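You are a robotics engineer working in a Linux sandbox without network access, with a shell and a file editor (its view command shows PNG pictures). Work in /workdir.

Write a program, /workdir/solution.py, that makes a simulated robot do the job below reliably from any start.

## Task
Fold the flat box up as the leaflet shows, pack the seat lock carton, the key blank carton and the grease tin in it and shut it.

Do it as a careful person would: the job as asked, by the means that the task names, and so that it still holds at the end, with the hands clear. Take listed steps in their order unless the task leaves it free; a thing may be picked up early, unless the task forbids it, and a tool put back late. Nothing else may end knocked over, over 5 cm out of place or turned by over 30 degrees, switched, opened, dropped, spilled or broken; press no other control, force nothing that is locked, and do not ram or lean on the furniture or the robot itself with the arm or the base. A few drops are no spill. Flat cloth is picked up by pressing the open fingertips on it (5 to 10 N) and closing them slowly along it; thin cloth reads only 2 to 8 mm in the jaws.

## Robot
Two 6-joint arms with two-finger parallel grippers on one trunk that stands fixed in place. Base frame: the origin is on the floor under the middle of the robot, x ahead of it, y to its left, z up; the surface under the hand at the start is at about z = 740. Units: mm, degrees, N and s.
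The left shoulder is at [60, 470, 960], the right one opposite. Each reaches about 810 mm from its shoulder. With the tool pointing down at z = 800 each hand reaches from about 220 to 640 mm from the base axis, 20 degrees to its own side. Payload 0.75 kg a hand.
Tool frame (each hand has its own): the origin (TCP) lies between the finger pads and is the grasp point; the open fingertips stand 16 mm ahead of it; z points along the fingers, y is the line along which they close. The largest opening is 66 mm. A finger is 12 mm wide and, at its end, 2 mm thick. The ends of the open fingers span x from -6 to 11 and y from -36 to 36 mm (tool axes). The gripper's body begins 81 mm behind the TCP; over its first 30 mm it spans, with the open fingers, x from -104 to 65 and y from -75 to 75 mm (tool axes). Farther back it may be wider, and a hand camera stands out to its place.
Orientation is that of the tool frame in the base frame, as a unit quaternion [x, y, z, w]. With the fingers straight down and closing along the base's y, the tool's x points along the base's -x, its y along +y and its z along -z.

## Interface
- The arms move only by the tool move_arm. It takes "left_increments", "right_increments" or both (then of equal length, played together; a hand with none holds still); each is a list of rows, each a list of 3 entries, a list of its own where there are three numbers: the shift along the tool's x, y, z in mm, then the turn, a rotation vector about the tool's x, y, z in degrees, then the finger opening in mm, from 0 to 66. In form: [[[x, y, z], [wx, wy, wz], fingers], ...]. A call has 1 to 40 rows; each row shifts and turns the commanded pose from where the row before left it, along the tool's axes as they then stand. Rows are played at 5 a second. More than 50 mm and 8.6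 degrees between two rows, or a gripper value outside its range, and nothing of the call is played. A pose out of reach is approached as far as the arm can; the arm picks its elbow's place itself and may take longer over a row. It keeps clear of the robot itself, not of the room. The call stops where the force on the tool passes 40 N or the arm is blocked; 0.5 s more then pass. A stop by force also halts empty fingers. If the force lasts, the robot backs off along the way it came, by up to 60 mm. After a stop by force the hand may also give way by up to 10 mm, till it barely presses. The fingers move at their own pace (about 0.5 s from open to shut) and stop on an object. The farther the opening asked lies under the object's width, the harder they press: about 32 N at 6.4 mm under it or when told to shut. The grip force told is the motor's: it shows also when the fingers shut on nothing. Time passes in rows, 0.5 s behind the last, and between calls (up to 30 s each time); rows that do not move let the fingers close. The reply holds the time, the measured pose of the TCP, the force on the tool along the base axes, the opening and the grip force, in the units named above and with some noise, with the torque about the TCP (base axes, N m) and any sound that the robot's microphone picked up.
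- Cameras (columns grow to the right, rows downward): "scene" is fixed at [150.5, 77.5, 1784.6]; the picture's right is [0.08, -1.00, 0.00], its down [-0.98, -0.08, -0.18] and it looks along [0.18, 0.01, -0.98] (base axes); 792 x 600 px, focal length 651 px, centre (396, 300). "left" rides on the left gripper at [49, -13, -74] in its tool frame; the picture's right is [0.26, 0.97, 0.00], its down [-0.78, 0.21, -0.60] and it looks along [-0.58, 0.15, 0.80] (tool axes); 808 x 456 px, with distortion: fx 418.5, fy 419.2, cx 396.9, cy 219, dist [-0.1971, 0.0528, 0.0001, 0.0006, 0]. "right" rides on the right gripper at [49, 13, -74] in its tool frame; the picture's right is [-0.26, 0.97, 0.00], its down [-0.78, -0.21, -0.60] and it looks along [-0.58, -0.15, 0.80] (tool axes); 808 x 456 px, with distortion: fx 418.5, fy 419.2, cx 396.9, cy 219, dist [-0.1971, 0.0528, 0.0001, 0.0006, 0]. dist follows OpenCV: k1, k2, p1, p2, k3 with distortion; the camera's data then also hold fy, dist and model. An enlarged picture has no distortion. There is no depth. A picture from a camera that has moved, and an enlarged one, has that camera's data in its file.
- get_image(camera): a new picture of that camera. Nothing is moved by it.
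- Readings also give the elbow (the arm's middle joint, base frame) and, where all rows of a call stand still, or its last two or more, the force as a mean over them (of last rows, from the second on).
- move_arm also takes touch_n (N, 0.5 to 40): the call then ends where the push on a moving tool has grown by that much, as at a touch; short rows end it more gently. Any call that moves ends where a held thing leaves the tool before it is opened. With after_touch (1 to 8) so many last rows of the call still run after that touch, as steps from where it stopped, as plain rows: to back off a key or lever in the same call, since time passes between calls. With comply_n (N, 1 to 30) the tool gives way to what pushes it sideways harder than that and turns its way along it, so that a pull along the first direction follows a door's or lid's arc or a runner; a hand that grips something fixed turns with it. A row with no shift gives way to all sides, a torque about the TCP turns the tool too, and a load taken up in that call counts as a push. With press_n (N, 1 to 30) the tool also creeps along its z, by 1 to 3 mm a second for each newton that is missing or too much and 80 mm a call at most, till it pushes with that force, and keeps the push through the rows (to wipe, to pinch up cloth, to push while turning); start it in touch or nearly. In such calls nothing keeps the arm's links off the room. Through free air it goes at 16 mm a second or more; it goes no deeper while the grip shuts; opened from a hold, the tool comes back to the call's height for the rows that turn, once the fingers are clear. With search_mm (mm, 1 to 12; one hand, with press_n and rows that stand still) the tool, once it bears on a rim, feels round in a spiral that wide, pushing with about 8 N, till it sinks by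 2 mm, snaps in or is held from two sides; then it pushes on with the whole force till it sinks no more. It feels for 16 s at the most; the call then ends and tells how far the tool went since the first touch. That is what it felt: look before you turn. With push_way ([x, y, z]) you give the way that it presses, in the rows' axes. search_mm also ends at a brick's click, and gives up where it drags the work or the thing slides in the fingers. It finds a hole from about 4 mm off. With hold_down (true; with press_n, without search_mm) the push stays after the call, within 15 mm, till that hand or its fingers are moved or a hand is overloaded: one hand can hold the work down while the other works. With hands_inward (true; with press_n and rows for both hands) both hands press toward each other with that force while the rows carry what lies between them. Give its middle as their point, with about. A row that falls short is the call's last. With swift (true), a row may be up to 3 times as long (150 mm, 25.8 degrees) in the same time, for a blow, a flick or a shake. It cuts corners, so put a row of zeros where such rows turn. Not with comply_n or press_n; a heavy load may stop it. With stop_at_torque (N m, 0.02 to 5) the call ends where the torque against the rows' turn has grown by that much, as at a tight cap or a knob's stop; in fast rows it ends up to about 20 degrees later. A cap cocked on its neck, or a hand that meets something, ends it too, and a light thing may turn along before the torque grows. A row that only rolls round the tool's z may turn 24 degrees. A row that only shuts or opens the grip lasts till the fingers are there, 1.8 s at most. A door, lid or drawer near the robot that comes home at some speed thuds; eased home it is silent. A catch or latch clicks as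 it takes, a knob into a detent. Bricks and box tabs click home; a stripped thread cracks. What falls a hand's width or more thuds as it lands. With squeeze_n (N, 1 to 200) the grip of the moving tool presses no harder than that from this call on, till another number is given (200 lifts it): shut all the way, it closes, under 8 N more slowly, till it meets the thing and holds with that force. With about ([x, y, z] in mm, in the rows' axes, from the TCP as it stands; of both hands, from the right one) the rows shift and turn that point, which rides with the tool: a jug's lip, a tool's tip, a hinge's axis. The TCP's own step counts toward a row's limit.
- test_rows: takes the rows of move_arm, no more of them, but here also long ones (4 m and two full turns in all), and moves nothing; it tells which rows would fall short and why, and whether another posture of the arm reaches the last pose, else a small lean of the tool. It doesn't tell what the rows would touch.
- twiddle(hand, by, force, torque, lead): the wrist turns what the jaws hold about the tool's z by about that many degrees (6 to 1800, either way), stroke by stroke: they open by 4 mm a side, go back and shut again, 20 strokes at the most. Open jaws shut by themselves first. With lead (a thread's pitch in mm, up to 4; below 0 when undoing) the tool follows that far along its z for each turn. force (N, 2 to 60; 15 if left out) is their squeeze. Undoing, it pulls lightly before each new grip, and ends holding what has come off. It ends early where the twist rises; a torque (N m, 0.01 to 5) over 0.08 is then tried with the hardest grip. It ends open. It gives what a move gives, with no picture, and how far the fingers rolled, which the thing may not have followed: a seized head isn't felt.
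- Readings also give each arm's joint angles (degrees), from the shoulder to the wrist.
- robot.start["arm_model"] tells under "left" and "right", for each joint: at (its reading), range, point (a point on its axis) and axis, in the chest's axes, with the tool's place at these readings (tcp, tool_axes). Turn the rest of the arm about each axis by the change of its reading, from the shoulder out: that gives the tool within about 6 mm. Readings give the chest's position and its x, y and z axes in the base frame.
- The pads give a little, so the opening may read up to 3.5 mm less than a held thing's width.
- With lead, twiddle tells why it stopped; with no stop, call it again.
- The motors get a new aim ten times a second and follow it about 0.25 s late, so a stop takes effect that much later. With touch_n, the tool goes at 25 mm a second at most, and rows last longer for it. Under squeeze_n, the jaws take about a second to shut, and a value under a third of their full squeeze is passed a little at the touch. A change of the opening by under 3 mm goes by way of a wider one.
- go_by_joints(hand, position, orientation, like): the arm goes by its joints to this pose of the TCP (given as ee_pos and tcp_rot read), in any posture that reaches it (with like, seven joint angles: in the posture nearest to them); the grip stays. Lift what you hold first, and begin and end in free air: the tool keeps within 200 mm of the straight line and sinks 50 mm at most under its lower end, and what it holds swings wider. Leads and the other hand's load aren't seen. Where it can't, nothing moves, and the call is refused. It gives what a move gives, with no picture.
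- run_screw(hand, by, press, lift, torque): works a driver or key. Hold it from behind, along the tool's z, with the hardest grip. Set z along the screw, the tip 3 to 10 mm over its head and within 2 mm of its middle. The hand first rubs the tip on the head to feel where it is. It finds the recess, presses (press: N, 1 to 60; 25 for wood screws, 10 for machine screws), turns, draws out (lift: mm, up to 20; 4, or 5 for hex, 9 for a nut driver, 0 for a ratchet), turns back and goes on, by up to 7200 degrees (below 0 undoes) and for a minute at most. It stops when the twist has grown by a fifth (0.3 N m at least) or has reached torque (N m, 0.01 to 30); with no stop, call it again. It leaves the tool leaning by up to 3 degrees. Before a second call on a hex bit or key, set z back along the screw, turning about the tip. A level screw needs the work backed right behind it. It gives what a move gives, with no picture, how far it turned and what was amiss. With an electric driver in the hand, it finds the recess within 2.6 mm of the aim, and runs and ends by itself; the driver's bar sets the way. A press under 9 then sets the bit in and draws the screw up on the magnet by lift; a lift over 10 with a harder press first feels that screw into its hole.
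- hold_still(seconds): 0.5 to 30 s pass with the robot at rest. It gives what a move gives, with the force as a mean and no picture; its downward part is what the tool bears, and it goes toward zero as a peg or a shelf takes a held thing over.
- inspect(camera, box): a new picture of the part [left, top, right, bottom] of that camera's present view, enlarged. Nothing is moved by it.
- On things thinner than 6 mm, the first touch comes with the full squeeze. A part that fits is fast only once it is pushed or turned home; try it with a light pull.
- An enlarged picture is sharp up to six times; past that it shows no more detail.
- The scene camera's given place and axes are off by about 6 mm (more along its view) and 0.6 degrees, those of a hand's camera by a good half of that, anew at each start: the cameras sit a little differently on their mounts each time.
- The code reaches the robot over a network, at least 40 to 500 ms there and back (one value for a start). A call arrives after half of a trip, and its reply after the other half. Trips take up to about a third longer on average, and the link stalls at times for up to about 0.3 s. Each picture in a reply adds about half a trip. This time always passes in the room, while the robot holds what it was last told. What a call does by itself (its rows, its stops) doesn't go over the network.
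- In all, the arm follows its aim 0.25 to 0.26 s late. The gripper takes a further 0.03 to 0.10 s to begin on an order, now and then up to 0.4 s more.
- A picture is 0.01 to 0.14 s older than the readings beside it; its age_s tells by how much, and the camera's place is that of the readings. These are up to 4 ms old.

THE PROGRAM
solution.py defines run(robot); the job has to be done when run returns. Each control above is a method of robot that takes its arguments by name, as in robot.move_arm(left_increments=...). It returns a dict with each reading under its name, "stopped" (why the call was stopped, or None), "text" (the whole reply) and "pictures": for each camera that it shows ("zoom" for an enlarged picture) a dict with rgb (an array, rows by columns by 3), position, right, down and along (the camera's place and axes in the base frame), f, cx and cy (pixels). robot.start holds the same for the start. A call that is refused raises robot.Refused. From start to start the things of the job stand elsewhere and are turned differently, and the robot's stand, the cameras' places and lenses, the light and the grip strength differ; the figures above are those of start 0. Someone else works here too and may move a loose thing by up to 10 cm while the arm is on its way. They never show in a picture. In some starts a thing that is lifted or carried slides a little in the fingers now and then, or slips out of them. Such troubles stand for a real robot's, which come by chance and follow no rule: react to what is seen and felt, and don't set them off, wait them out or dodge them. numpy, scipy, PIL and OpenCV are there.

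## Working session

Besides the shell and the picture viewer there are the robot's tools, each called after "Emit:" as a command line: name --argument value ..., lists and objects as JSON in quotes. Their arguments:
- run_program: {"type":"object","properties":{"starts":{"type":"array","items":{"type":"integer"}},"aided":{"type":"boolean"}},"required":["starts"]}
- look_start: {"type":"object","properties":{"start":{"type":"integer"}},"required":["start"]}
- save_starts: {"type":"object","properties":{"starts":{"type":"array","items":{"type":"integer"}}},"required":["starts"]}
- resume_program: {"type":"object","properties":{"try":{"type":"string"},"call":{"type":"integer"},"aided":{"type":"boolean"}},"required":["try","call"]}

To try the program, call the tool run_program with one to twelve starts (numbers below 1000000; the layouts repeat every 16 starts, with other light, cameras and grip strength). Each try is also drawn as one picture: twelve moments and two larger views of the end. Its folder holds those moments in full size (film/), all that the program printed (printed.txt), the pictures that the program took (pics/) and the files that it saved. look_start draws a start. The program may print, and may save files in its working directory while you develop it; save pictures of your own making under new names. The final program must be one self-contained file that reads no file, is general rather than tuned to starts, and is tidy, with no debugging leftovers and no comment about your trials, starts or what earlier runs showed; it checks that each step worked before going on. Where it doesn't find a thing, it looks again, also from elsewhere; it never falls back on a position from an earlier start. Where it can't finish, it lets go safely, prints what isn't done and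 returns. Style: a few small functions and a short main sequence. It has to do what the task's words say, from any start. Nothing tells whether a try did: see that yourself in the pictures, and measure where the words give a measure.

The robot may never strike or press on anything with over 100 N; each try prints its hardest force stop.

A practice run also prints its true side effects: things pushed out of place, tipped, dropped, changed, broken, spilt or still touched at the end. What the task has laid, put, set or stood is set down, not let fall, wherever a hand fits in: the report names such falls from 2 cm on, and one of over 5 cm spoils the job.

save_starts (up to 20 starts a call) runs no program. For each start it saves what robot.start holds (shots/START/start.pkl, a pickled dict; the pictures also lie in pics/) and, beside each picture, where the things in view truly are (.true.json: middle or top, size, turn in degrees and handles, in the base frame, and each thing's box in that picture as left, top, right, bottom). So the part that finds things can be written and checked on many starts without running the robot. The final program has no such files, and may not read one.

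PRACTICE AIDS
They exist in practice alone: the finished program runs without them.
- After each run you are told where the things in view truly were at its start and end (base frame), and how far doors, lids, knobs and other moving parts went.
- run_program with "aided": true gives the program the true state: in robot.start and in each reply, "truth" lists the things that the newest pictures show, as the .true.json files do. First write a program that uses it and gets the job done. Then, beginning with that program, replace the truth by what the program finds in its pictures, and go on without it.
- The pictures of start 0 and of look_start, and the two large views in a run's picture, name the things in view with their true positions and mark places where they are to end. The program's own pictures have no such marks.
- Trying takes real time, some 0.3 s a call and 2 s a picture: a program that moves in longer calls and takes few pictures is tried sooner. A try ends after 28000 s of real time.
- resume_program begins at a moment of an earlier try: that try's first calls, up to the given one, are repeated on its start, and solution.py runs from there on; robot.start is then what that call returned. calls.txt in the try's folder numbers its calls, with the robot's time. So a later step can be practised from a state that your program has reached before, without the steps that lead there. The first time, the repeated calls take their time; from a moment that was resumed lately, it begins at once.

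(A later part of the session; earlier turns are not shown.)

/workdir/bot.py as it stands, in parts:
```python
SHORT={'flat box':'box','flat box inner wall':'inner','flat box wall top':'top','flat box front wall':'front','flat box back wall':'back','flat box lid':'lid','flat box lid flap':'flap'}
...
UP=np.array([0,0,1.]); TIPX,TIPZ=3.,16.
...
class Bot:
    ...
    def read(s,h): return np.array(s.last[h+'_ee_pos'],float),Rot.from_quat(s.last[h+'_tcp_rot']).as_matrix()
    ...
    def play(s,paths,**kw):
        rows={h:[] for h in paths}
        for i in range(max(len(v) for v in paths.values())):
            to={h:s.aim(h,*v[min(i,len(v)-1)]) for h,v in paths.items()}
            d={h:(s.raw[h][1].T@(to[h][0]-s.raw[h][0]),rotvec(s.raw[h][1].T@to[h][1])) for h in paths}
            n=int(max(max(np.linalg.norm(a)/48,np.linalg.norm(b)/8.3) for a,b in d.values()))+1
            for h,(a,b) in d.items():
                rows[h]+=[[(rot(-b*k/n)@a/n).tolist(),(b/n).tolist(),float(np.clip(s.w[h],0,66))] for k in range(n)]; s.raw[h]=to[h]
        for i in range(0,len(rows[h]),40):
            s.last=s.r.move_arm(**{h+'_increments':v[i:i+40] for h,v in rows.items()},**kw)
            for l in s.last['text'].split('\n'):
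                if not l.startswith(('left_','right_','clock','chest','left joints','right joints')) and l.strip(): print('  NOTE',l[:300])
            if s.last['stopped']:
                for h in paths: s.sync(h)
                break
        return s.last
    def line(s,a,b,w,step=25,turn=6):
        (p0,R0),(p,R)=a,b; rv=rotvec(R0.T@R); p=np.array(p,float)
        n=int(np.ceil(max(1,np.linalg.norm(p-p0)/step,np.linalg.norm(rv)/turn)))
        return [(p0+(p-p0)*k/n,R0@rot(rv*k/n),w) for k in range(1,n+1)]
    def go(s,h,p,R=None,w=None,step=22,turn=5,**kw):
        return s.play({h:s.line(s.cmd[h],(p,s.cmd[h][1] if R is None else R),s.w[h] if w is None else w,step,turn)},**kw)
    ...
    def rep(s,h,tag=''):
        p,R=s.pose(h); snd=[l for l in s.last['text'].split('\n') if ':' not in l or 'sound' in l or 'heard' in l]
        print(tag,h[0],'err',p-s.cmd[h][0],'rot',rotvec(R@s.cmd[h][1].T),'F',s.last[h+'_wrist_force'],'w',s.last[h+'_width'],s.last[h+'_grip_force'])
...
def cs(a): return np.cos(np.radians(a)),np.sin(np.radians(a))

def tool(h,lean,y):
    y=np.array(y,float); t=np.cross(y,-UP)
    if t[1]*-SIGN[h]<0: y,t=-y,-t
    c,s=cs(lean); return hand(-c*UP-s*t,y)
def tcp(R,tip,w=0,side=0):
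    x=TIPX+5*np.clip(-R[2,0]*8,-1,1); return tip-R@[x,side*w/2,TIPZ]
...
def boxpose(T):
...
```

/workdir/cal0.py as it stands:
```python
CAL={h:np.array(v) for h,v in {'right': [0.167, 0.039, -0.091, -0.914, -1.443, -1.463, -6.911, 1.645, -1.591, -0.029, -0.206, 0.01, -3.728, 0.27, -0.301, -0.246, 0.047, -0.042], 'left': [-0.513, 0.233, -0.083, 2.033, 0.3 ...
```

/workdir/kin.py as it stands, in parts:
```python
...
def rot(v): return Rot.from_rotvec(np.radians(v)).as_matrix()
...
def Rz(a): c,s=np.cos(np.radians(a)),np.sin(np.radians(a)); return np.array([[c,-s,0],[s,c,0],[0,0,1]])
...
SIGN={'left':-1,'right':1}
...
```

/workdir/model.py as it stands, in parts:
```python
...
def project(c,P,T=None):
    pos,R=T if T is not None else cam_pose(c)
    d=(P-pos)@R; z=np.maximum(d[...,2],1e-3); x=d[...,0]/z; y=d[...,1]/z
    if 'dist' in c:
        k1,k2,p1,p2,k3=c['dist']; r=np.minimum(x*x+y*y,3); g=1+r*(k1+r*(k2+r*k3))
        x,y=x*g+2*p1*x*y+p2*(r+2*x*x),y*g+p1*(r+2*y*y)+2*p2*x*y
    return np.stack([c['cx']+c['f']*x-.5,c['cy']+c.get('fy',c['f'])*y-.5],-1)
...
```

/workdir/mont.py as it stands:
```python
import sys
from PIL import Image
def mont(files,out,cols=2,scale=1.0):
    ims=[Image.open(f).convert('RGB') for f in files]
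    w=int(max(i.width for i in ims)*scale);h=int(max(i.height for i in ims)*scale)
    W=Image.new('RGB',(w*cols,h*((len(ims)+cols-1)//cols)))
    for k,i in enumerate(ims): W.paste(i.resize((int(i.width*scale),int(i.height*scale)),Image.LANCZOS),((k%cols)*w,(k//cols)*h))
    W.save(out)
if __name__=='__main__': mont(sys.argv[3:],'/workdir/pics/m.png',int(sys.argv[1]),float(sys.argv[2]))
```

Emit:
run_program --starts '[0]' --aided true

```text
start 0: the program ran to its end; ended at 30 s after 27 calls; force stops 0; side effects: spares box is still touched; picture: runs/021_start0/film.png
truly, at the start (base frame, mm): flat box middle [374.0, 86.0, 741.0], turned 9.0 degrees; seat lock carton middle [328.0, -274.0, 751.0], turned -96.0 degrees; flat box inside top [374.0, 88.0, 743.0], turned 9.0 degrees; key blank carton middle [487.0, -122.0, 749.0], turned 166.0 degrees; grease tin middle [358.0, 450.0, 750.0], turned -23.0 degrees; flat box inner wall middle [397.0, -58.0, 741.0], turned to 0.0 degrees (shut 90.0, open 0.0); flat box wall top middle [393.0, -32.0, 741.0], turned to -0.0 degrees (shut 90.0, open 0.0); flat box left front ear middle [285.0, -24.0, 741.0], turned to -0.0 degrees (shut 90.0, open 0.0); flat box front wall middle [389.0, -5.0, 741.0], turned to -0.0 degrees (shut 90.0, open 0.0); flat box lid middle [345.0, 264.0, 741.0], turned to 0.0 degrees (shut 90.0, open 0.0); flat box back wall middle [359.0, 178.0, 741.0], turned to -0.0 degrees (shut 90.0, open 0.0); flat box left side middle [270.0, 70.0, 741.0], turned to -0.0 degrees (shut 90.0, open 0.0); flat box right front ear middle [493.0, 9.0, 741.0], turned to -0.0 degrees (shut 90.0, open 0.0); flat box right lid wing middle [438.0, 282.0, 741.0], turned to 0.0 degrees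 (shut 90.0, open 0.0); flat box left lid wing middle [251.0, 252.0, 741.0], turned to 0.0 degrees (shut 90.0, open 0.0); flat box right back ear middle [463.0, 194.0, 741.0], turned to 0.0 degrees (shut 90.0, open 0.0)
truly, at the end (base frame, mm): flat box middle [371.0, 89.0, 741.0], turned 11.0 degrees; seat lock carton middle [328.0, -274.0, 751.0], turned -96.0 degrees; flat box inside top [371.0, 91.0, 743.0], turned 11.0 degrees; key blank carton middle [487.0, -122.0, 749.0], turned 166.0 degrees; grease tin middle [358.0, 450.0, 750.0], turned -23.0 degrees; flat box left side middle [268.0, 69.0, 741.0], turned to 0.1 degrees (shut 90.0, open 0.0); flat box front wall middle [389.0, -2.0, 742.0], turned to 0.0 degrees (shut 90.0, open 0.0); flat box left front ear middle [286.0, -24.0, 742.0], turned to 0.0 degrees (shut 90.0, open 0.0); flat box right side middle [475.0, 109.0, 742.0], turned to 1.4 degrees (shut 90.0, open 0.0); flat box wall top middle [394.0, -29.0, 742.0], turned to -0.0 degrees (shut 90.0, open 0.0); flat box back wall middle [354.0, 180.0, 741.0], turned to 0.1 degrees (shut 90.0, open 0.0); flat box left back ear middle [251.0, 159.0, 742.0], turned to 0.1 degrees (shut 90.0, open 0.0); flat box right back ear middle [457.0, 199.0, 742.0], turned to 0.0 degrees (shut 90.0, open 0.0); flat box inner wall middle [399.0, -55.0, 742.0], turned to -0.0 degrees (shut 90.0, open 0.0); flat box right front ear middle [493.0, 16.0, 742.0], turned to -0.0 degrees (shut 90.0, open 0.0); box leaflet middle [670.0, 75.0, 873.0], turned -90.0 degrees
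truly, parts that move: flat box inner wall turns from 90 (shut) to 0 (open) degrees: 0 at the start, 0 to 0 on the way, -0 at the end; flat box wall top turns from 90 (shut) to 0 (open) degrees: -0 at the start, -0 to -0 on the way, -0 at the end; flat box left front ear turns from 90 (shut) to 0 (open) degrees: -0 at the start, -0 to -0 on the way, 0 at the end; flat box front wall turns from 90 (shut) to 0 (open) degrees: -0 at the start, -0 to -0 on the way, 0 at the end; flat box lid turns from 90 (shut) to 0 (open) degrees: 0 at the start, 0 to 0 on the way, -0 at the end; flat box back wall turns from 90 (shut) to 0 (open) degrees: -0 at the start, -0 to 0.1 on the way, 0.1 at the end; flat box left side turns from 90 (shut) to 0 (open) degrees: -0 at the start, -0 to 0.1 on the way, 0.1 at the end; flat box right front ear turns from 90 (shut) to 0 (open) degrees: -0 at the start, -0 to -0 on the way, -0 at the end
hold r err [2.2 0.2 0.4] rot [-0.2 -0.2 -0.2] F [2.1, 1.7, 28.7] w 0.0 24.2
edge l err [-0.5  0.6  1.5] rot [ 0.  -0.1 -0.1] F [12.0, -3.3, -0.9] w 60.7 2.7
8 l err [-1.1  0.9 -1.9] rot [ 0.1  0.3 -0.3] F [16.4, -5.6, -8.8] w 61.4 4.3
[('flat box right side', 3.5)]
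15 l err [-1.4  1.9 -3.1] rot [ 0.1  0.1 -0.2] F [16.7, -4.6, -8.1] w 61.4 4.4
[('flat box right side', 9.2)]
22 l err [-1.2  3.9 -5.4] rot [ 0.5  0.6 -0.1] F [18.6, -4.8, -9.1] w 61.4 4.9
[('flat box right side', 12.9)]
27 l err [-1.3  5.1 -6.2] rot [ 0.5  0.6 -0.1] F [19.3, -4.7, -9.3] w 61.4 4.9
[('flat box right side', 16.5)]
31 l err [-9.4  0.4 -7.8] rot [ 0.9  2.1 -0.5] F [9.9, -4.5, -6.1] w 59.9 0.2
[('flat box right side', 1.4)]
35 l err [-22.8 -10.5 -11.6] rot [ 1.1  2.5 -2.5] F [10.7, -7.3, -7.2] w 59.9 0.0
[('flat box right side', 1.4)]
39 l err [-22.   -9.3 -10.8] rot [ 0.9  2.5 -2.5] F [9.9, -6.5, -8.3] w 59.9 0.0
[('flat box right side', 1.4)]
    free [371.0, 89.0, 741.0] 11.0 0 side+:1
```

```bash
cd /workdir; d=$(ls -d runs/* | tail -1); python3 mont.py 3 .75 $(ls $d/pics/*.png | tail -n +4 | head -9)
```

```text
(no output)
```

View /workdir/pics/m.png

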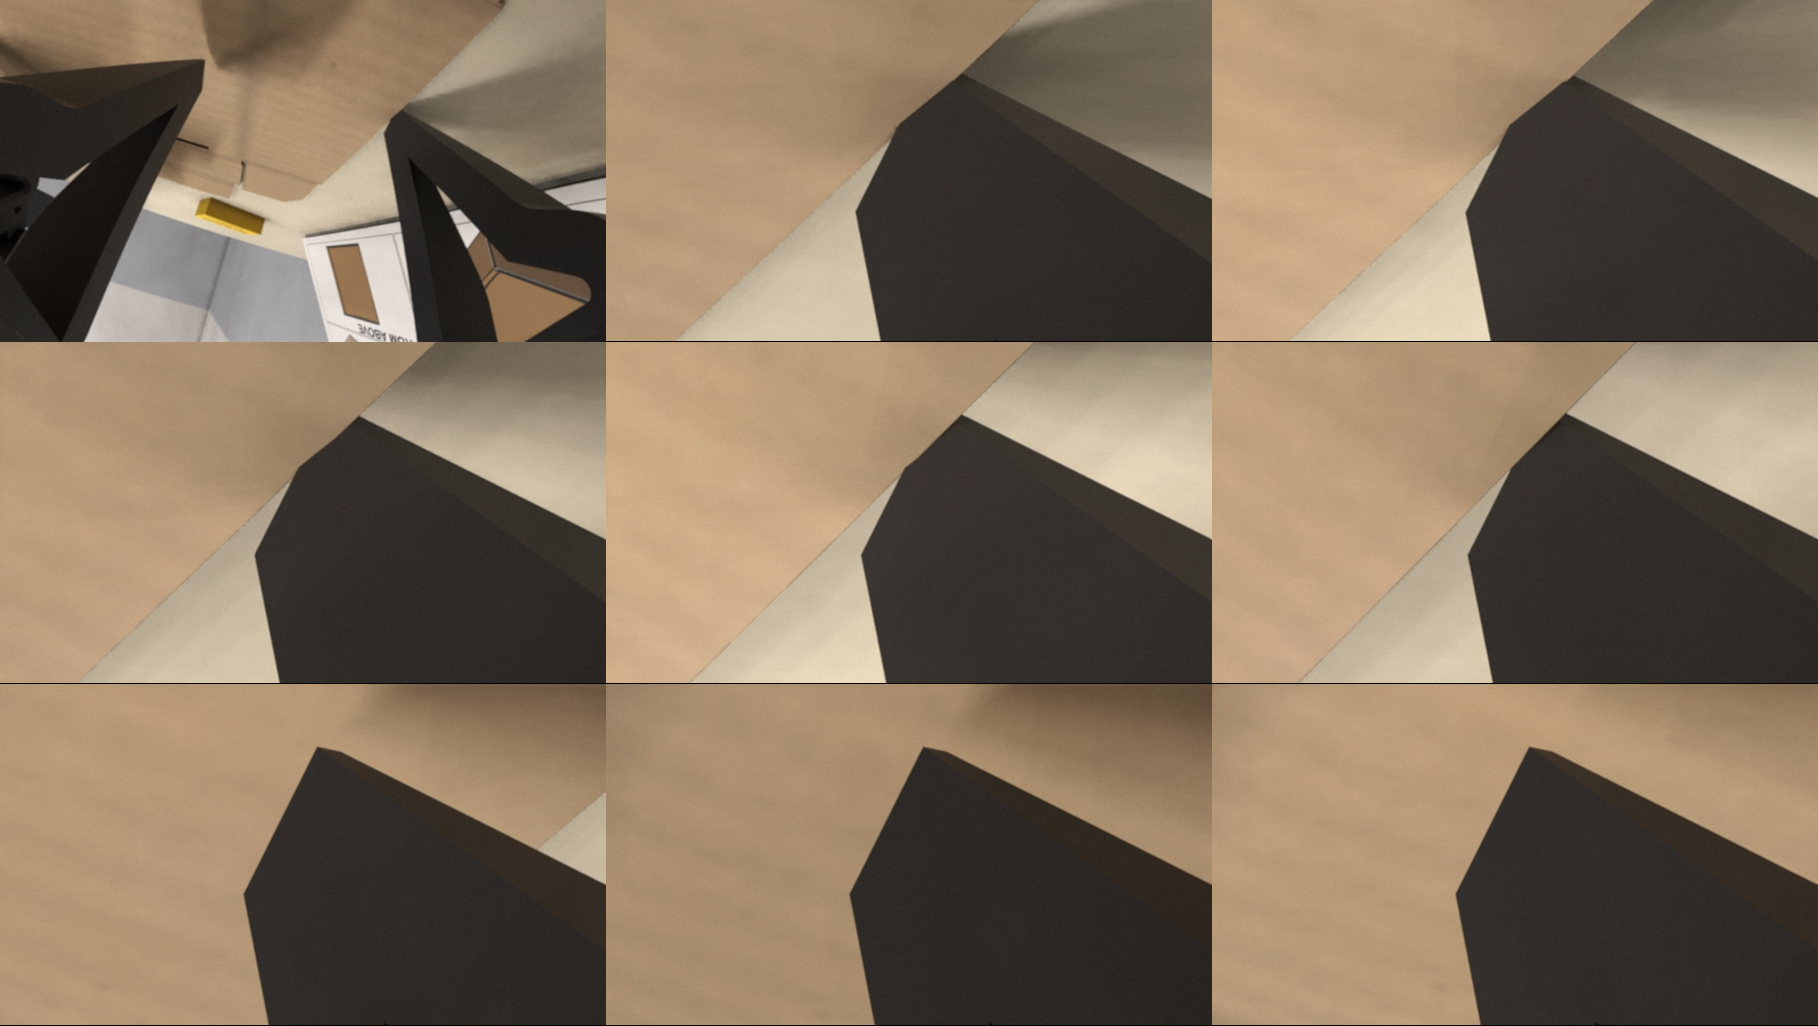

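```bash
cd /workdir
cat > sk.py <<'E'
class Job:
    def __init__(s,robot):
        s.b=Bot(robot,CAL); s.A,s.L='right','left'; s.held=None; s.look('start')
    def look(s,tag=''):
        r=s.b.r.get_image(camera='scene') if not hasattr(s,'C') else None
        if r is None:
            uv=project(s.b.r.start['pictures']['scene'],s.W(0,50,0)); r=s.b.r.inspect(camera='scene',box=[int(uv[0]-150),int(uv[1]-112),int(uv[0]+150),int(uv[1]+112)])
        T={SHORT.get(t['name'],t['name']):t for t in r['truth']}; s.T=T
        if 'box' in T: s.C,s.B=boxpose(T)
        print('   #',tag,s.C[:2],round(np.degrees(np.arctan2(s.B[1,0],s.B[0,0])),1),T.get('box',{}).get('tilt'),' '.join(f"{k}:{t['now']:.0f}" for k,t in sorted(T.items()) if 'now' in t and abs(t['now'])>.6))
    def peek(s,tag=''):
        C,B=s.C,s.B; s.look(tag); s.C,s.B=C,B
    def W(s,*v): return s.C+s.B@np.array(v,float)
    def travel(s,h,p,R,w,z=870):
        b=s.b; p0,R0=b.cmd[h]; top=max(z,p[2])
        b.play({h:b.line((p0,R0),([*p0[:2],max(top,p0[2])],R0),b.w[h])+b.line(([*p0[:2],max(top,p0[2])],R0),([*p[:2],top],R),w,30,6)+b.line(([*p[:2],top],R),(p,R),w,15)})
    def away(s,h):
        b=s.b; p,R=b.cmd[h]; k=-SIGN[h]
        b.go(h,[p[0],p[1],max(p[2],870)]); b.go(h,[330,k*max(k*p[1],s.C[1]*k+170),900])
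    def hold(s,h,x,y,lean=33,F=22):
        b=s.b; R=tool(h,lean,s.B[:,0]); T=s.W(x,y,2.8); s.travel(h,tcp(R,T+6*UP),R,0)
        s.held=h; s.brace=lambda f=0*UP,k=1:(tcp(R,T),R,0,-F*k*UP+f,T)
        b.play({h:[s.brace(k=k) for k in (0,.35,.7,1)]}); b.rep(h,'hold')
    def push(s,h,path):
        return s.b.play({h:path,s.held:[s.brace(-.5*e[3]*[1,1,0]) for e in path]})
    def finger(s,h,u,lean,w=60):
        R=rot(np.cross(u,UP)*-5.5)@tool(h,lean,u); side=np.sign(R[:,1]@u)
        return lambda T,F=0*UP,w=w:(tcp(R,T,w,side),R,w,F,T)
    def bites(s,h,H,u,L,lean,N=13,top=30,Ft=4.5):
        b=s.b; st=s.finger(h,u,lean); T0=H+(L+6)*u-1.4*UP
        def edge(a,o,N,Ft):
            T=H+L*arc(u,a)-1.4*arc(u,a+90)-o*UP; T[2]=max(T[2],740); return st(T,-N*arc(u,a)+Ft*arc(u,a+90))
        s.travel(h,*st(T0+5*UP)[:3])
        meet=lambda N:[st(T0),st(T0,-4*UP),st(T0-3*u,-4*UP-2*u),st(T0-6*u,-4*UP-4*u),st(T0-6*u,-3*UP-N*.6*u),st(T0-6*u,-3*UP-N*u)]
        s.push(h,meet(N)); b.rep(h,'edge')
        s.push(h,[edge(top*k,0,N,Ft*min(1,k*1.8)) for k in (.1,.25,.4,.6,.8,1)]); b.rep(h,'bite1'); s.peek()
        s.push(h,[edge(top,0,N*.5,Ft*.5),edge(top,0,0,0),st(edge(top,0,0,0)[4]+12*u),st(T0+10*UP),st(T0+4*UP)]); s.peek()
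        s.push(h,meet(8)); b.rep(h,'edge')
        return st,edge
    def fold(s,h,H,u,L,lean,end,N=13,Ft=4.5):
        b=s.b; st,edge=s.bites(h,H,u,L,lean,N,30,Ft); r=L-12
        s.push(h,[edge(a,o,n,f) for a,o,n,f in ((8,4,8,1),(16,5,8,3),(25,5,7,4),(35,5,6,4),(45,5,5,4),(55,6,3,4),(70,8,1,3),(90,12,0,3))]); b.rep(h,'90'); s.peek()
        face=lambda a,F:st(H+r*arc(u,a)-1.4*arc(u,a+90),F*arc(u,a+90),25)
        s.push(h,[face(a,4) for a in np.linspace(90,end,7)]); b.rep(h,'end'); s.peek()
        s.push(h,[face(a,0) for a in np.linspace(end,55,7)]); b.go(h,b.cmd[h][0]+60*UP); s.look('free')
    def ear(s,h,sx,sy,lean=25):
        b=s.b; u=s.B[:,0]*sx; v=s.B[:,1]*sy; R=tool(h,lean,u); H=s.W(81.5*sx,65.7*sy,1.4)
        def st(e,F):
            sg=np.interp(e,[-20,0,40,90,140],[72,76,86,74,64]); a=arc(u,sg); n0=-arc(u,sg+90); c,si=cs(e)
            d=c*v-si*n0; n=c*n0+si*v; P=H+16*a+np.interp(e,[0,90,170],[34,42,46])*d+1.4*n
            T=P+n*max(-(FINGERS(30)@R.T)@n); return (T-R@[TIPX,0,TIPZ],R,0,-F*n,T)
        s.travel(h,*st(-20,0)[:3])
        b.play({h:[st(e,1.5) for e in (-10,0,15,30,45,60,75,90)]}); b.rep(h,'90'); s.peek()
        b.play({h:[st(e,1.5) for e in (105,120,135,150,160,170)]}); b.rep(h,'170'); s.peek()
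        b.play({h:[st(e,0) for e in (150,125,100,75)]}); b.go(h,b.cmd[h][0]+60*UP); s.look('ear')
    def slide(s,x,y,yaw,pts=((0,-60),(0,150)),lean=20,F=10):
        b=s.b; y0=np.degrees(np.arctan2(s.B[1,0],s.B[0,0])); hs=dict(zip((s.A,s.L),pts)); Rs={h:tool(h,lean,[1,0,0]) for h in hs}
        def st(h,k,f,z=0):
            T=s.C+k*(np.array([x,y,740])-s.C)+Rz(y0+k*(yaw-y0))@[*hs[h],2.8+z]; return (tcp(Rs[h],T),Rs[h],0,-f*UP,T)
        for h in hs: s.travel(h,*st(h,0,0,6)[:3])
        n=int(np.hypot(x-s.C[0],y-s.C[1])/8+abs(yaw-y0)/3)+2
        b.play({h:[st(h,0,0),st(h,0,F/2)]+[st(h,k,F) for k in np.linspace(0,1,n)]+[st(h,1,f) for f in np.linspace(F,-2,6)]+[st(h,1,0,z) for z in (5,20,40)] for h in hs}); s.look('slid')
def arc(u,a): c,s=cs(a); return c*u+s*UP
def FINGERS(t): return np.array([(x,y*(1.5+.456*k),-k) for k in (0,t) for x in (-5-.4*k,5+.18*k) for y in (1,-1)])
def sides(j):
    for sx in (1,-1):
        j.away('left'); j.hold('right',-45*sx,-10); j.fold('left',j.W(81.5*sx,15,1.4),j.B[:,0]*sx,47,33,142)
E
cat > e12.py <<'E'
def run(robot):
    j=Job(robot); j.slide(375,30,0); sides(j)
    j.away('right'); j.hold('left',0,45,F=12)
    for sx in (1,-1): j.ear('right',sx,-1)
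E
./mk sk.py e12.py
```

```text
(no output)
```

Emit:
run_program --starts '[0]' --aided true

```text
start 0: the program crashed; ended at 43 s after 25 calls; force stops 1, the hardest at 40 N; side effects: spares box is still touched; picture: runs/022_start0/film.png
truly, at the start (base frame, mm): flat box middle [374.0, 86.0, 741.0], turned 9.0 degrees; seat lock carton middle [328.0, -274.0, 751.0], turned -96.0 degrees; flat box inside top [374.0, 88.0, 743.0], turned 9.0 degrees; key blank carton middle [487.0, -122.0, 749.0], turned 166.0 degrees; grease tin middle [358.0, 450.0, 750.0], turned -23.0 degrees; flat box inner wall middle [397.0, -58.0, 741.0], turned to 0.0 degrees (shut 90.0, open 0.0); flat box wall top middle [393.0, -32.0, 741.0], turned to -0.0 degrees (shut 90.0, open 0.0); flat box left front ear middle [285.0, -24.0, 741.0], turned to -0.0 degrees (shut 90.0, open 0.0); flat box front wall middle [389.0, -5.0, 741.0], turned to -0.0 degrees (shut 90.0, open 0.0); flat box lid middle [345.0, 264.0, 741.0], turned to 0.0 degrees (shut 90.0, open 0.0); flat box back wall middle [359.0, 178.0, 741.0], turned to -0.0 degrees (shut 90.0, open 0.0); flat box left side middle [270.0, 70.0, 741.0], turned to -0.0 degrees (shut 90.0, open 0.0); flat box right front ear middle [493.0, 9.0, 741.0], turned to -0.0 degrees (shut 90.0, open 0.0); flat box right lid wing middle [438.0, 282.0, 741.0], turned to 0.0 degrees (shut 90.0, open 0.0); flat box left lid wing middle [251.0, 252.0, 741.0], turned to 0.0 degrees (shut 90.0, open 0.0); flat box right back ear middle [463.0, 194.0, 741.0], turned to 0.0 degrees (shut 90.0, open 0.0)
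truly, at the end (base frame, mm): flat box middle [372.0, 86.0, 741.0], turned 10.0 degrees; seat lock carton middle [328.0, -274.0, 751.0], turned -96.0 degrees; flat box inside top [372.0, 88.0, 743.0], turned 10.0 degrees; key blank carton middle [487.0, -122.0, 749.0], turned 166.0 degrees; grease tin middle [358.0, 450.0, 750.0], turned -23.0 degrees; flat box left side middle [268.0, 68.0, 741.0], turned to 0.1 degrees (shut 90.0, open 0.0); flat box front wall middle [388.0, -5.0, 742.0], turned to 0.0 degrees (shut 90.0, open 0.0); flat box left front ear middle [285.0, -26.0, 742.0], turned to 0.0 degrees (shut 90.0, open 0.0); flat box back wall middle [356.0, 177.0, 741.0], turned to 0.1 degrees (shut 90.0, open 0.0); flat box wall top middle [393.0, -32.0, 742.0], turned to -0.0 degrees (shut 90.0, open 0.0); flat box left back ear middle [253.0, 159.0, 742.0], turned to 0.1 degrees (shut 90.0, open 0.0); flat box right side middle [460.0, 102.0, 764.0], turned to 70.5 degrees (shut 90.0, open 0.0); flat box inner wall middle [397.0, -58.0, 742.0], turned to -0.0 degrees (shut 90.0, open 0.0); flat box lid middle [341.0, 264.0, 742.0], turned to -0.1 degrees (shut 90.0, open 0.0); flat box right front ear middle [477.0, 8.0, 764.0], turned to -0.9 degrees (shut 90.0, open 0.0); flat box right back ear middle [444.0, 193.0, 763.0], turned to -1.0 degrees (shut 90.0, open 0.0)
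truly, parts that move: flat box inner wall turns from 90 (shut) to 0 (open) degrees: 0 at the start, 0 to 0 on the way, -0 at the end; flat box wall top turns from 90 (shut) to 0 (open) degrees: -0 at the start, -0 to -0 on the way, -0 at the end; flat box left front ear turns from 90 (shut) to 0 (open) degrees: -0 at the start, -0 to -0 on the way, 0 at the end; flat box front wall turns from 90 (shut) to 0 (open) degrees: -0 at the start, -0 to -0 on the way, 0 at the end; flat box lid turns from 90 (shut) to 0 (open) degrees: 0 at the start, -0.1 to 0.1 on the way, -0.1 at the end; flat box back wall turns from 90 (shut) to 0 (open) degrees: -0 at the start, -0.1 to 0.1 on the way, 0.1 at the end; flat box left side turns from 90 (shut) to 0 (open) degrees: -0 at the start, -0 to 0.1 on the way, 0.1 at the end; flat box right front ear turns from 90 (shut) to 0 (open) degrees: -0 at the start, -3 to -0 on the way, -0.9 at the end
-5.7] w 62.2 6.9
   #  [372.   85.3] 9.8 0 side+:19
  NOTE stops so far: 1, the hardest at 40 N
   #  [372.1  85.5] 9.8 0 side+:3
  NOTE stops so far: 1, the hardest at 40 N
edge l err [-0.6  3.9  1.5] rot [ 0.  -0.2  0.1] F [14.2, -2.8, 1.7] w 61.0 2.7
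  NOTE stops so far: 1, the hardest at 40 N
90 l err [ 3.9  5.3 -0.7] rot [0.4 0.2 0.5] F [13.2, -4.1, -4.2] w 60.7 1.7
   #  [372.  86.] 9.9 0 side+:81
  NOTE stops so far: 1, the hardest at 40 N
end l err [2.5 3.4 0.7] rot [ 0.1 -0.8  0.3] F [10.1, -4.4, 5.8] w 25.2 1.3
   #  [372.  86.] 9.9 0 bear+:-3 fear+:-3 side+:136
  NOTE stops so far: 1, the hardest at 40 N
  NOTE stops so far: 1, the hardest at 40 N
   # free [372.  86.] 9.9 0 bear+:-1 fear+:-1 side+:70
  NOTE stops so far: 1, the hardest at 40 N
  NOTE stops so far: 1, the hardest at 40 N
Traceback (most recent call last):
  File "solution.py", line 225, in run
    j=Job(robot); j.slide(375,30,0); sides(j)
                                     ~~~~~^^^
  File "solution.py", line 223, in sides
    j.away('left'); j.hold('right',-45*sx,-10); j.fold('left',j.W(81.5*sx,15,1.4),j.B[:,0]*sx,47,33,142)
                    ~~~~~~^^^^^^^^^^^^^^^^^^^^
  File "solution.py", line 177, in hold
    b=s.b; R=tool(h,lean,s.B[:,0]); T=s.W(x,y,2.8); s.travel(h,tcp(R,T+6*UP),R,0)
                                                    ~~~~~~~~^^^^^^^^^^^^^^^^^^^^^
  File "solution.py", line 172, in travel
    b.play({h:b.line((p0,R0),([*p0[:2],max(top,p0[2])],R0),b.w[h])+b.line(([*p0[:2],max(top,p0[2])],R0),([*p[:2],top],R),w,30,6)+b.line(([*p[:2],top],R),(p,R),w,15)})
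    ~~~~~~^^^^^^^^^^^^^^^^^^^^^^^^^^^^^^^^^^^^^^^^^^^^^^^^^^^^^^^^^^^^^^^^^^^^^^^^^^^^^^^^^^^^^^^^^^^^^^^^^^^^^^^^^^^^^^^^^^^^^^^^^^^^^^^^^^^^^^^^^^^^^^^^^^^^^^^^^^^^
  File "solution.py", line 104, in play
    to={h:s.aim(h,*v[min(i,len(v)-1)]) for h,v in paths.items()}
          ~~~~~^^^^^^^^^^^^^^^^^^^^^^^
  File "solution.py", line 96, in aim
    if min((q-LIM[:,0]).min(),(LIM[:,1]-q).min())<4 or np.abs(q-s.q[h]).max()>60: raise ValueError(f'limit {h} {q} {s.q[h]}')
                                                                                  ^^^^^^^^^^^^^^^^^^^^^^^^^^^^^^^^^^^^^^^^^^^
ValueError: limit right [ 48.9  66.9  40.1  32.1  56.6 -63.4] [ 48.9  65.3  40.4  31.7  57.7 -62.6]
```

```bash
cd /workdir; head -c -2300 $(ls -d runs/* | tail -1)/printed.txt
```

```text
   # start [373.8  86.3] 9.2 0 
  NOTE stops so far: 1, the hardest at 40 N
  NOTE stopped in row 7 (left hand): the force on the tool passed its limit at 40 N (the readings are from after the stop); the commanded pose is now the measured one
   # slid [373.8  82.2] 8.2 0 
  NOTE stops so far: 1, the hardest at 40 N
  NOTE stops so far: 1, the hardest at 40 N
  NOTE stops so far: 1, the hardest at 40 N
  NOTE stops so far: 1, the hardest at 40 N
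hold r err [-1.3  1.6  0.5] rot [ 0.2 -0.   0.2] F [0.1, -0.7, 32.4] w 0.0 25.1
  NOTE stops so far: 1, the hardest at 40 N
  NOTE stops so far: 1, the hardest at 40 N
edge l err [-1.7  3.6  1.5] rot [-0.  -0.1  0.2] F [20.1, -3.1, 2.4] w 61.8 5.2
  NOTE stops so far: 1, the hardest at 40 N
bite1 l err [-1.2  9.1 -6.5] rot [0.8 0.8 0.2] F [23.8, -2.8, -5.7] w 62.2 6.9
   #  [372.   85.3] 9.8 0 side+:19
  NOTE stops so far: 1, the hardest at 40 N
   #  [372.1  85.5] 9.8 0 side+:3
  NOTE stops so far: 1, the hardest at 40 N
edge l err [-0.6  3.9  1.5
```

```bash
cd /workdir
python3 - <<'E'
s=open('bot.py').read()
s=s.replace("'left joints','right joints')","'left joints','right joints','stops so far')")
open('bot.py','w').write(s)
s=open('sk.py').read()
s=s.replace("""            T=s.C+k*(np.array([x,y,740])-s.C)+Rz(y0+k*(yaw-y0))@[*hs[h],2.8+z]; return (tcp(Rs[h],T),Rs[h],0,-f*UP,T)""",
"""            at=lambda k:s.C+k*(np.array([x,y,740])-s.C)+Rz(y0+k*(yaw-y0))@[*hs[h],2.8+z]; T=at(k); v=at(k+.01)-T
            return (tcp(Rs[h],T),Rs[h],0,-f*UP+max(f,0)*.55*v/np.linalg.norm(v),T)""")
s=s.replace("""        b.play({h:[st(h,0,0),st(h,0,F/2)]+[st(h,k,F) for k in np.linspace(0,1,n)]+""","""        b.play({h:[st(h,0,0),st(h,0,F/2)]+[st(h,k,F) for k in np.linspace(0,1,n)] for h in hs}); b.rep('left'); b.rep('right'); s.peek()
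        b.play({h:""").replace("lean=20,F=10","lean=20,F=8").replace("N,30,Ft); r=L-12","N,40,Ft); r=L-12")
open('sk.py','w').write(s)
E
./mk sk.py e12.py
```

```text
(no output)
```

Emit:
run_program --starts '[0]' --aided true

```text
start 0: the program ran to its end; ended at 102 s after 63 calls; force stops 0; side effects: spares box is still touched; picture: runs/023_start0/film.png
truly, at the start (base frame, mm): flat box middle [374.0, 86.0, 741.0], turned 9.0 degrees; seat lock carton middle [328.0, -274.0, 751.0], turned -96.0 degrees; flat box inside top [374.0, 88.0, 743.0], turned 9.0 degrees; key blank carton middle [487.0, -122.0, 749.0], turned 166.0 degrees; grease tin middle [358.0, 450.0, 750.0], turned -23.0 degrees; flat box inner wall middle [397.0, -58.0, 741.0], turned to 0.0 degrees (shut 90.0, open 0.0); flat box wall top middle [393.0, -32.0, 741.0], turned to -0.0 degrees (shut 90.0, open 0.0); flat box left front ear middle [285.0, -24.0, 741.0], turned to -0.0 degrees (shut 90.0, open 0.0); flat box front wall middle [389.0, -5.0, 741.0], turned to -0.0 degrees (shut 90.0, open 0.0); flat box lid middle [345.0, 264.0, 741.0], turned to 0.0 degrees (shut 90.0, open 0.0); flat box back wall middle [359.0, 178.0, 741.0], turned to -0.0 degrees (shut 90.0, open 0.0); flat box left side middle [270.0, 70.0, 741.0], turned to -0.0 degrees (shut 90.0, open 0.0); flat box right front ear middle [493.0, 9.0, 741.0], turned to -0.0 degrees (shut 90.0, open 0.0); flat box right lid wing middle [438.0, 282.0, 741.0], turned to 0.0 degrees (shut 90.0, open 0.0); flat box left lid wing middle [251.0, 252.0, 741.0], turned to 0.0 degrees (shut 90.0, open 0.0); flat box right back ear middle [463.0, 194.0, 741.0], turned to 0.0 degrees (shut 90.0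, open 0.0)
truly, at the end (base frame, mm): flat box middle [388.0, 38.0, 741.0], turned 5.0 degrees; seat lock carton middle [328.0, -274.0, 751.0], turned -96.0 degrees; flat box inside top [388.0, 40.0, 743.0], turned 5.0 degrees; key blank carton middle [490.0, -142.0, 749.0], turned -164.0 degrees; grease tin middle [358.0, 450.0, 750.0], turned -23.0 degrees; flat box back wall middle [380.0, 131.0, 742.0], turned to 0.3 degrees (shut 90.0, open 0.0); flat box left front ear middle [323.0, -34.0, 778.0], turned to 90.1 degrees (shut 90.0, open 0.0); flat box right back ear middle [475.0, 139.0, 760.0], turned to -1.2 degrees (shut 90.0, open 0.0); flat box left back ear middle [285.0, 122.0, 760.0], turned to -0.8 degrees (shut 90.0, open 0.0); flat box right side middle [483.0, 47.0, 761.0], turned to 54.9 degrees (shut 90.0, open 0.0); flat box left side middle [293.0, 30.0, 761.0], turned to 54.5 degrees (shut 90.0, open 0.0); flat box front wall middle [396.0, -54.0, 742.0], turned to 1.0 degrees (shut 90.0, open 0.0); flat box wall top middle [399.0, -81.0, 742.0], turned to 0.9 degrees (shut 90.0, open 0.0); flat box inner wall middle [401.0, -107.0, 744.0], turned to 1.3 degrees (shut 90.0, open 0.0); flat box lid middle [372.0, 218.0, 742.0], turned to -0.1 degrees (shut 90.0, open 0.0); flat box right front ear middle [465.0, -21.0, 778.0], turned to 89.2 degrees (shut 90.0, open 0.0)
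truly, parts that move: flat box inner wall turns from 90 (shut) to 0 (open) degrees: 0 at the start, 0 to 1.3 on the way, 1.3 at the end; flat box wall top turns from 90 (shut) to 0 (open) degrees: -0 at the start, -0 to 1.1 on the way, 0.9 at the end; flat box left front ear turns from 90 (shut) to 0 (open) degrees: -0 at the start, -3.7 to 172 on the way, 90.1 at the end; flat box front wall turns from 90 (shut) to 0 (open) degrees: -0 at the start, -0 to 1 on the way, 1 at the end; flat box lid turns from 90 (shut) to 0 (open) degrees: 0 at the start, -0.3 to 0.1 on the way, -0.1 at the end; flat box back wall turns from 90 (shut) to 0 (open) degrees: -0 at the start, -0.1 to 0.3 on the way, 0.3 at the end; flat box left side turns from 90 (shut) to 0 (open) degrees: -0 at the start, -0 to 136.8 on the way, 54.5 at the end; flat box right front ear turns from 90 (shut) to 0 (open) degrees: -0 at the start, -1.7 to 172 on the way, 89.2 at the end
3] rot [-0.1 -0.2  0.2] F [-2.2, -5.7, 31.5] w 0.0 25.1
edge l err [-1.1  1.5  1.6] rot [-0.1  0.3 -0.3] F [24.3, -7.6, -0.6] w 61.8 6.6
bite1 l err [-0.8  7.2 -2.8] rot [ 0.5  0.6 -0.1] F [24.5, -6.4, -0.8] w 61.8 5.8
   #  [379.9  37.9] 3.8 0 side+:34
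   #  [379.9  37.9] 3.8 0 side+:12
edge l err [-2.4  0.7  1.9] rot [0.2 0.7 0. ] F [10.7, -1.1, 2.0] w 60.3 1.2
90 l err [-0.4  0.1  3. ] rot [-0.2 -0.3 -0.3] F [13.5, -9.0, -3.7] w 60.3 2.2
   #  [379.8  38.2] 3.9 0 side+:88
end l err [ 0.4 -0.5  3.5] rot [-0.4 -0.5 -0.2] F [11.8, -8.0, 1.3] w 25.9 1.3
   #  [379.8  38.2] 3.9 0 bear+:-2 fear+:-2 side+:135
   # free [380.   38.2] 3.9 0 bear+:-1 fear+:-1 side+:70
hold r err [ 2.8 -1.2  0.5] rot [-0.1 -0.2 -0.3] F [5.9, 4.3, 29.4] w 0.0 25.2
edge l err [0.6 0.  0.9] rot [ 0.5 -0.4 -0. ] F [-18.1, 11.1, 14.9] w 62.2 6.1
bite1 l err [-2.8  0.3 -4. ] rot [ 0.5 -0.6  0. ] F [-14.1, -1.4, -4.8] w 62.2 5.3
   #  [379.3  36.3] 3.8 0 bear+:-1 fear+:-1 side+:70 side-:33 wing-:1
   #  [379.3  36.3] 3.8 0 bear+:-1 fear+:-1 side+:70 side-:11 wing-:1
edge l err [2.1 0.3 0.8] rot [ 0.2 -0.3 -0.1] F [-11.2, 7.4, 13.6] w 61.8 4.5
90 l err [-2.6 -1.3  0.2] rot [ 0.2 -0.2 -0.2] F [-8.7, 6.7, 4.7] w 61.0 1.9
   #  [379.4  36.6] 3.9 0 bear+:-1 fear+:-1 side+:70 side-:86 wing-:1
end l err [-4.3 -0.6  0.7] rot [ 0.1 -0.1 -0.4] F [-9.6, 7.8, 9.2] w 25.5 2.6
   #  [379.6  36.7] 3.8 0 bear+:-1 bear-:-4 fear+:-1 fear-:-4 side+:70 side-:137
   # free [379.6  36.8] 3.8 0 bear+:-1 bear-:-1 fear+:-1 fear-:-1 side+:70 side-:70 wing-:1
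hold l err [-0.2  0.2  0.7] rot [ 0.  -0.1 -0. ] F [-4.3, 4.8, 20.1] w 0.0 25.2
90 r err [-1.   1.2  1.6] rot [ 0.  -0.3  0.1] F [-9.4, -8.0, 2.1] w 0.0 24.7
   #  [377.3  31.3] 3.2 0 bear+:-1 bear-:-1 fear+:104 fear-:-1 inner:1 side+:78 side-:70 top:1
170 r err [ 1.4 -1.2  0.2] rot [-0.2 -0.   0.2] F [-14.5, -13.4, 4.9] w 0.0 24.9
   #  [377.3  31.3] 3.2 0 bear+:-1 bear-:-1 fear+:172 inner:1 side+:53 side-:70 top:1
   # ear [377.3  31.2] 3.2 0 bear+:-1 bear-:-1 fear+:89 inner:1 side+:55 side-:70 top:1
90 r err [-1.8  0.7  1.4] rot [-0.1  0.1  0.2] F [-5.7, -7.1, 2.9] w 0.0 25.2
   #  [388.1  38.4] 5.2 0 bear+:-1 bear-:-1 fear+:89 fear-:85 front:1 inner:1 side+:55 side-:76 top:1
170 r err [ 2.8 -1.4 -0.4] rot [-0.3 -0.1 -0.1] F [3.8, 0.5, 4.3] w 0.0 25.1
   #  [388.   38.3] 5.1 0 bear+:-1 bear-:-1 fear+:89 fear-:172 front:1 inner:1 side+:55 side-:44 top:1
   # ear [388.   38.3] 5.1 0 bear+:-1 bear-:-1 fear+:89 fear-:90 front:1 inner:1 side+:55 side-:54 top:1
```

```bash
cd /workdir; head -c -2300 $(ls -d runs/* | tail -1)/printed.txt
```

```text
   # start [373.8  86.3] 9.2 0 
 l err [1.4 2.5 0.8] rot [-0.2 -0.   0.3] F [-9.5, 10.6, 15.3] w 0.0 25.4
 r err [ 2.6 -4.   0.3] rot [-0.7  0.1 -0.2] F [6.8, 10.7, 3.4] w 0.0 25.0
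   #  [381.2  35.8] 2.3 0 wing-:1
   # slid [381.4  34.9] 2.2 0 wing-:1
hold r err [ 0.6 -0.3  0.3] rot [-0.1 -0.2  0.2] F [-2.2, -5.7, 31.5] w 0.0 25.1
edge l err [-1.1  1.5  1.6] rot [-0.1  0.3 -0.3] F [24.3, -7.6, -0.6] w 61.8 6.6
bite1 l err [-0.8  7.2 -2.8] rot [ 0.5  0.6 -0.1] F [24.5, -6.4
```

```bash
cd /workdir
d=runs/023_start0; python3 mont.py 3 .7 $(ls $d/pics/*zoom.png | tail -6)
```

```text
(no output)
```

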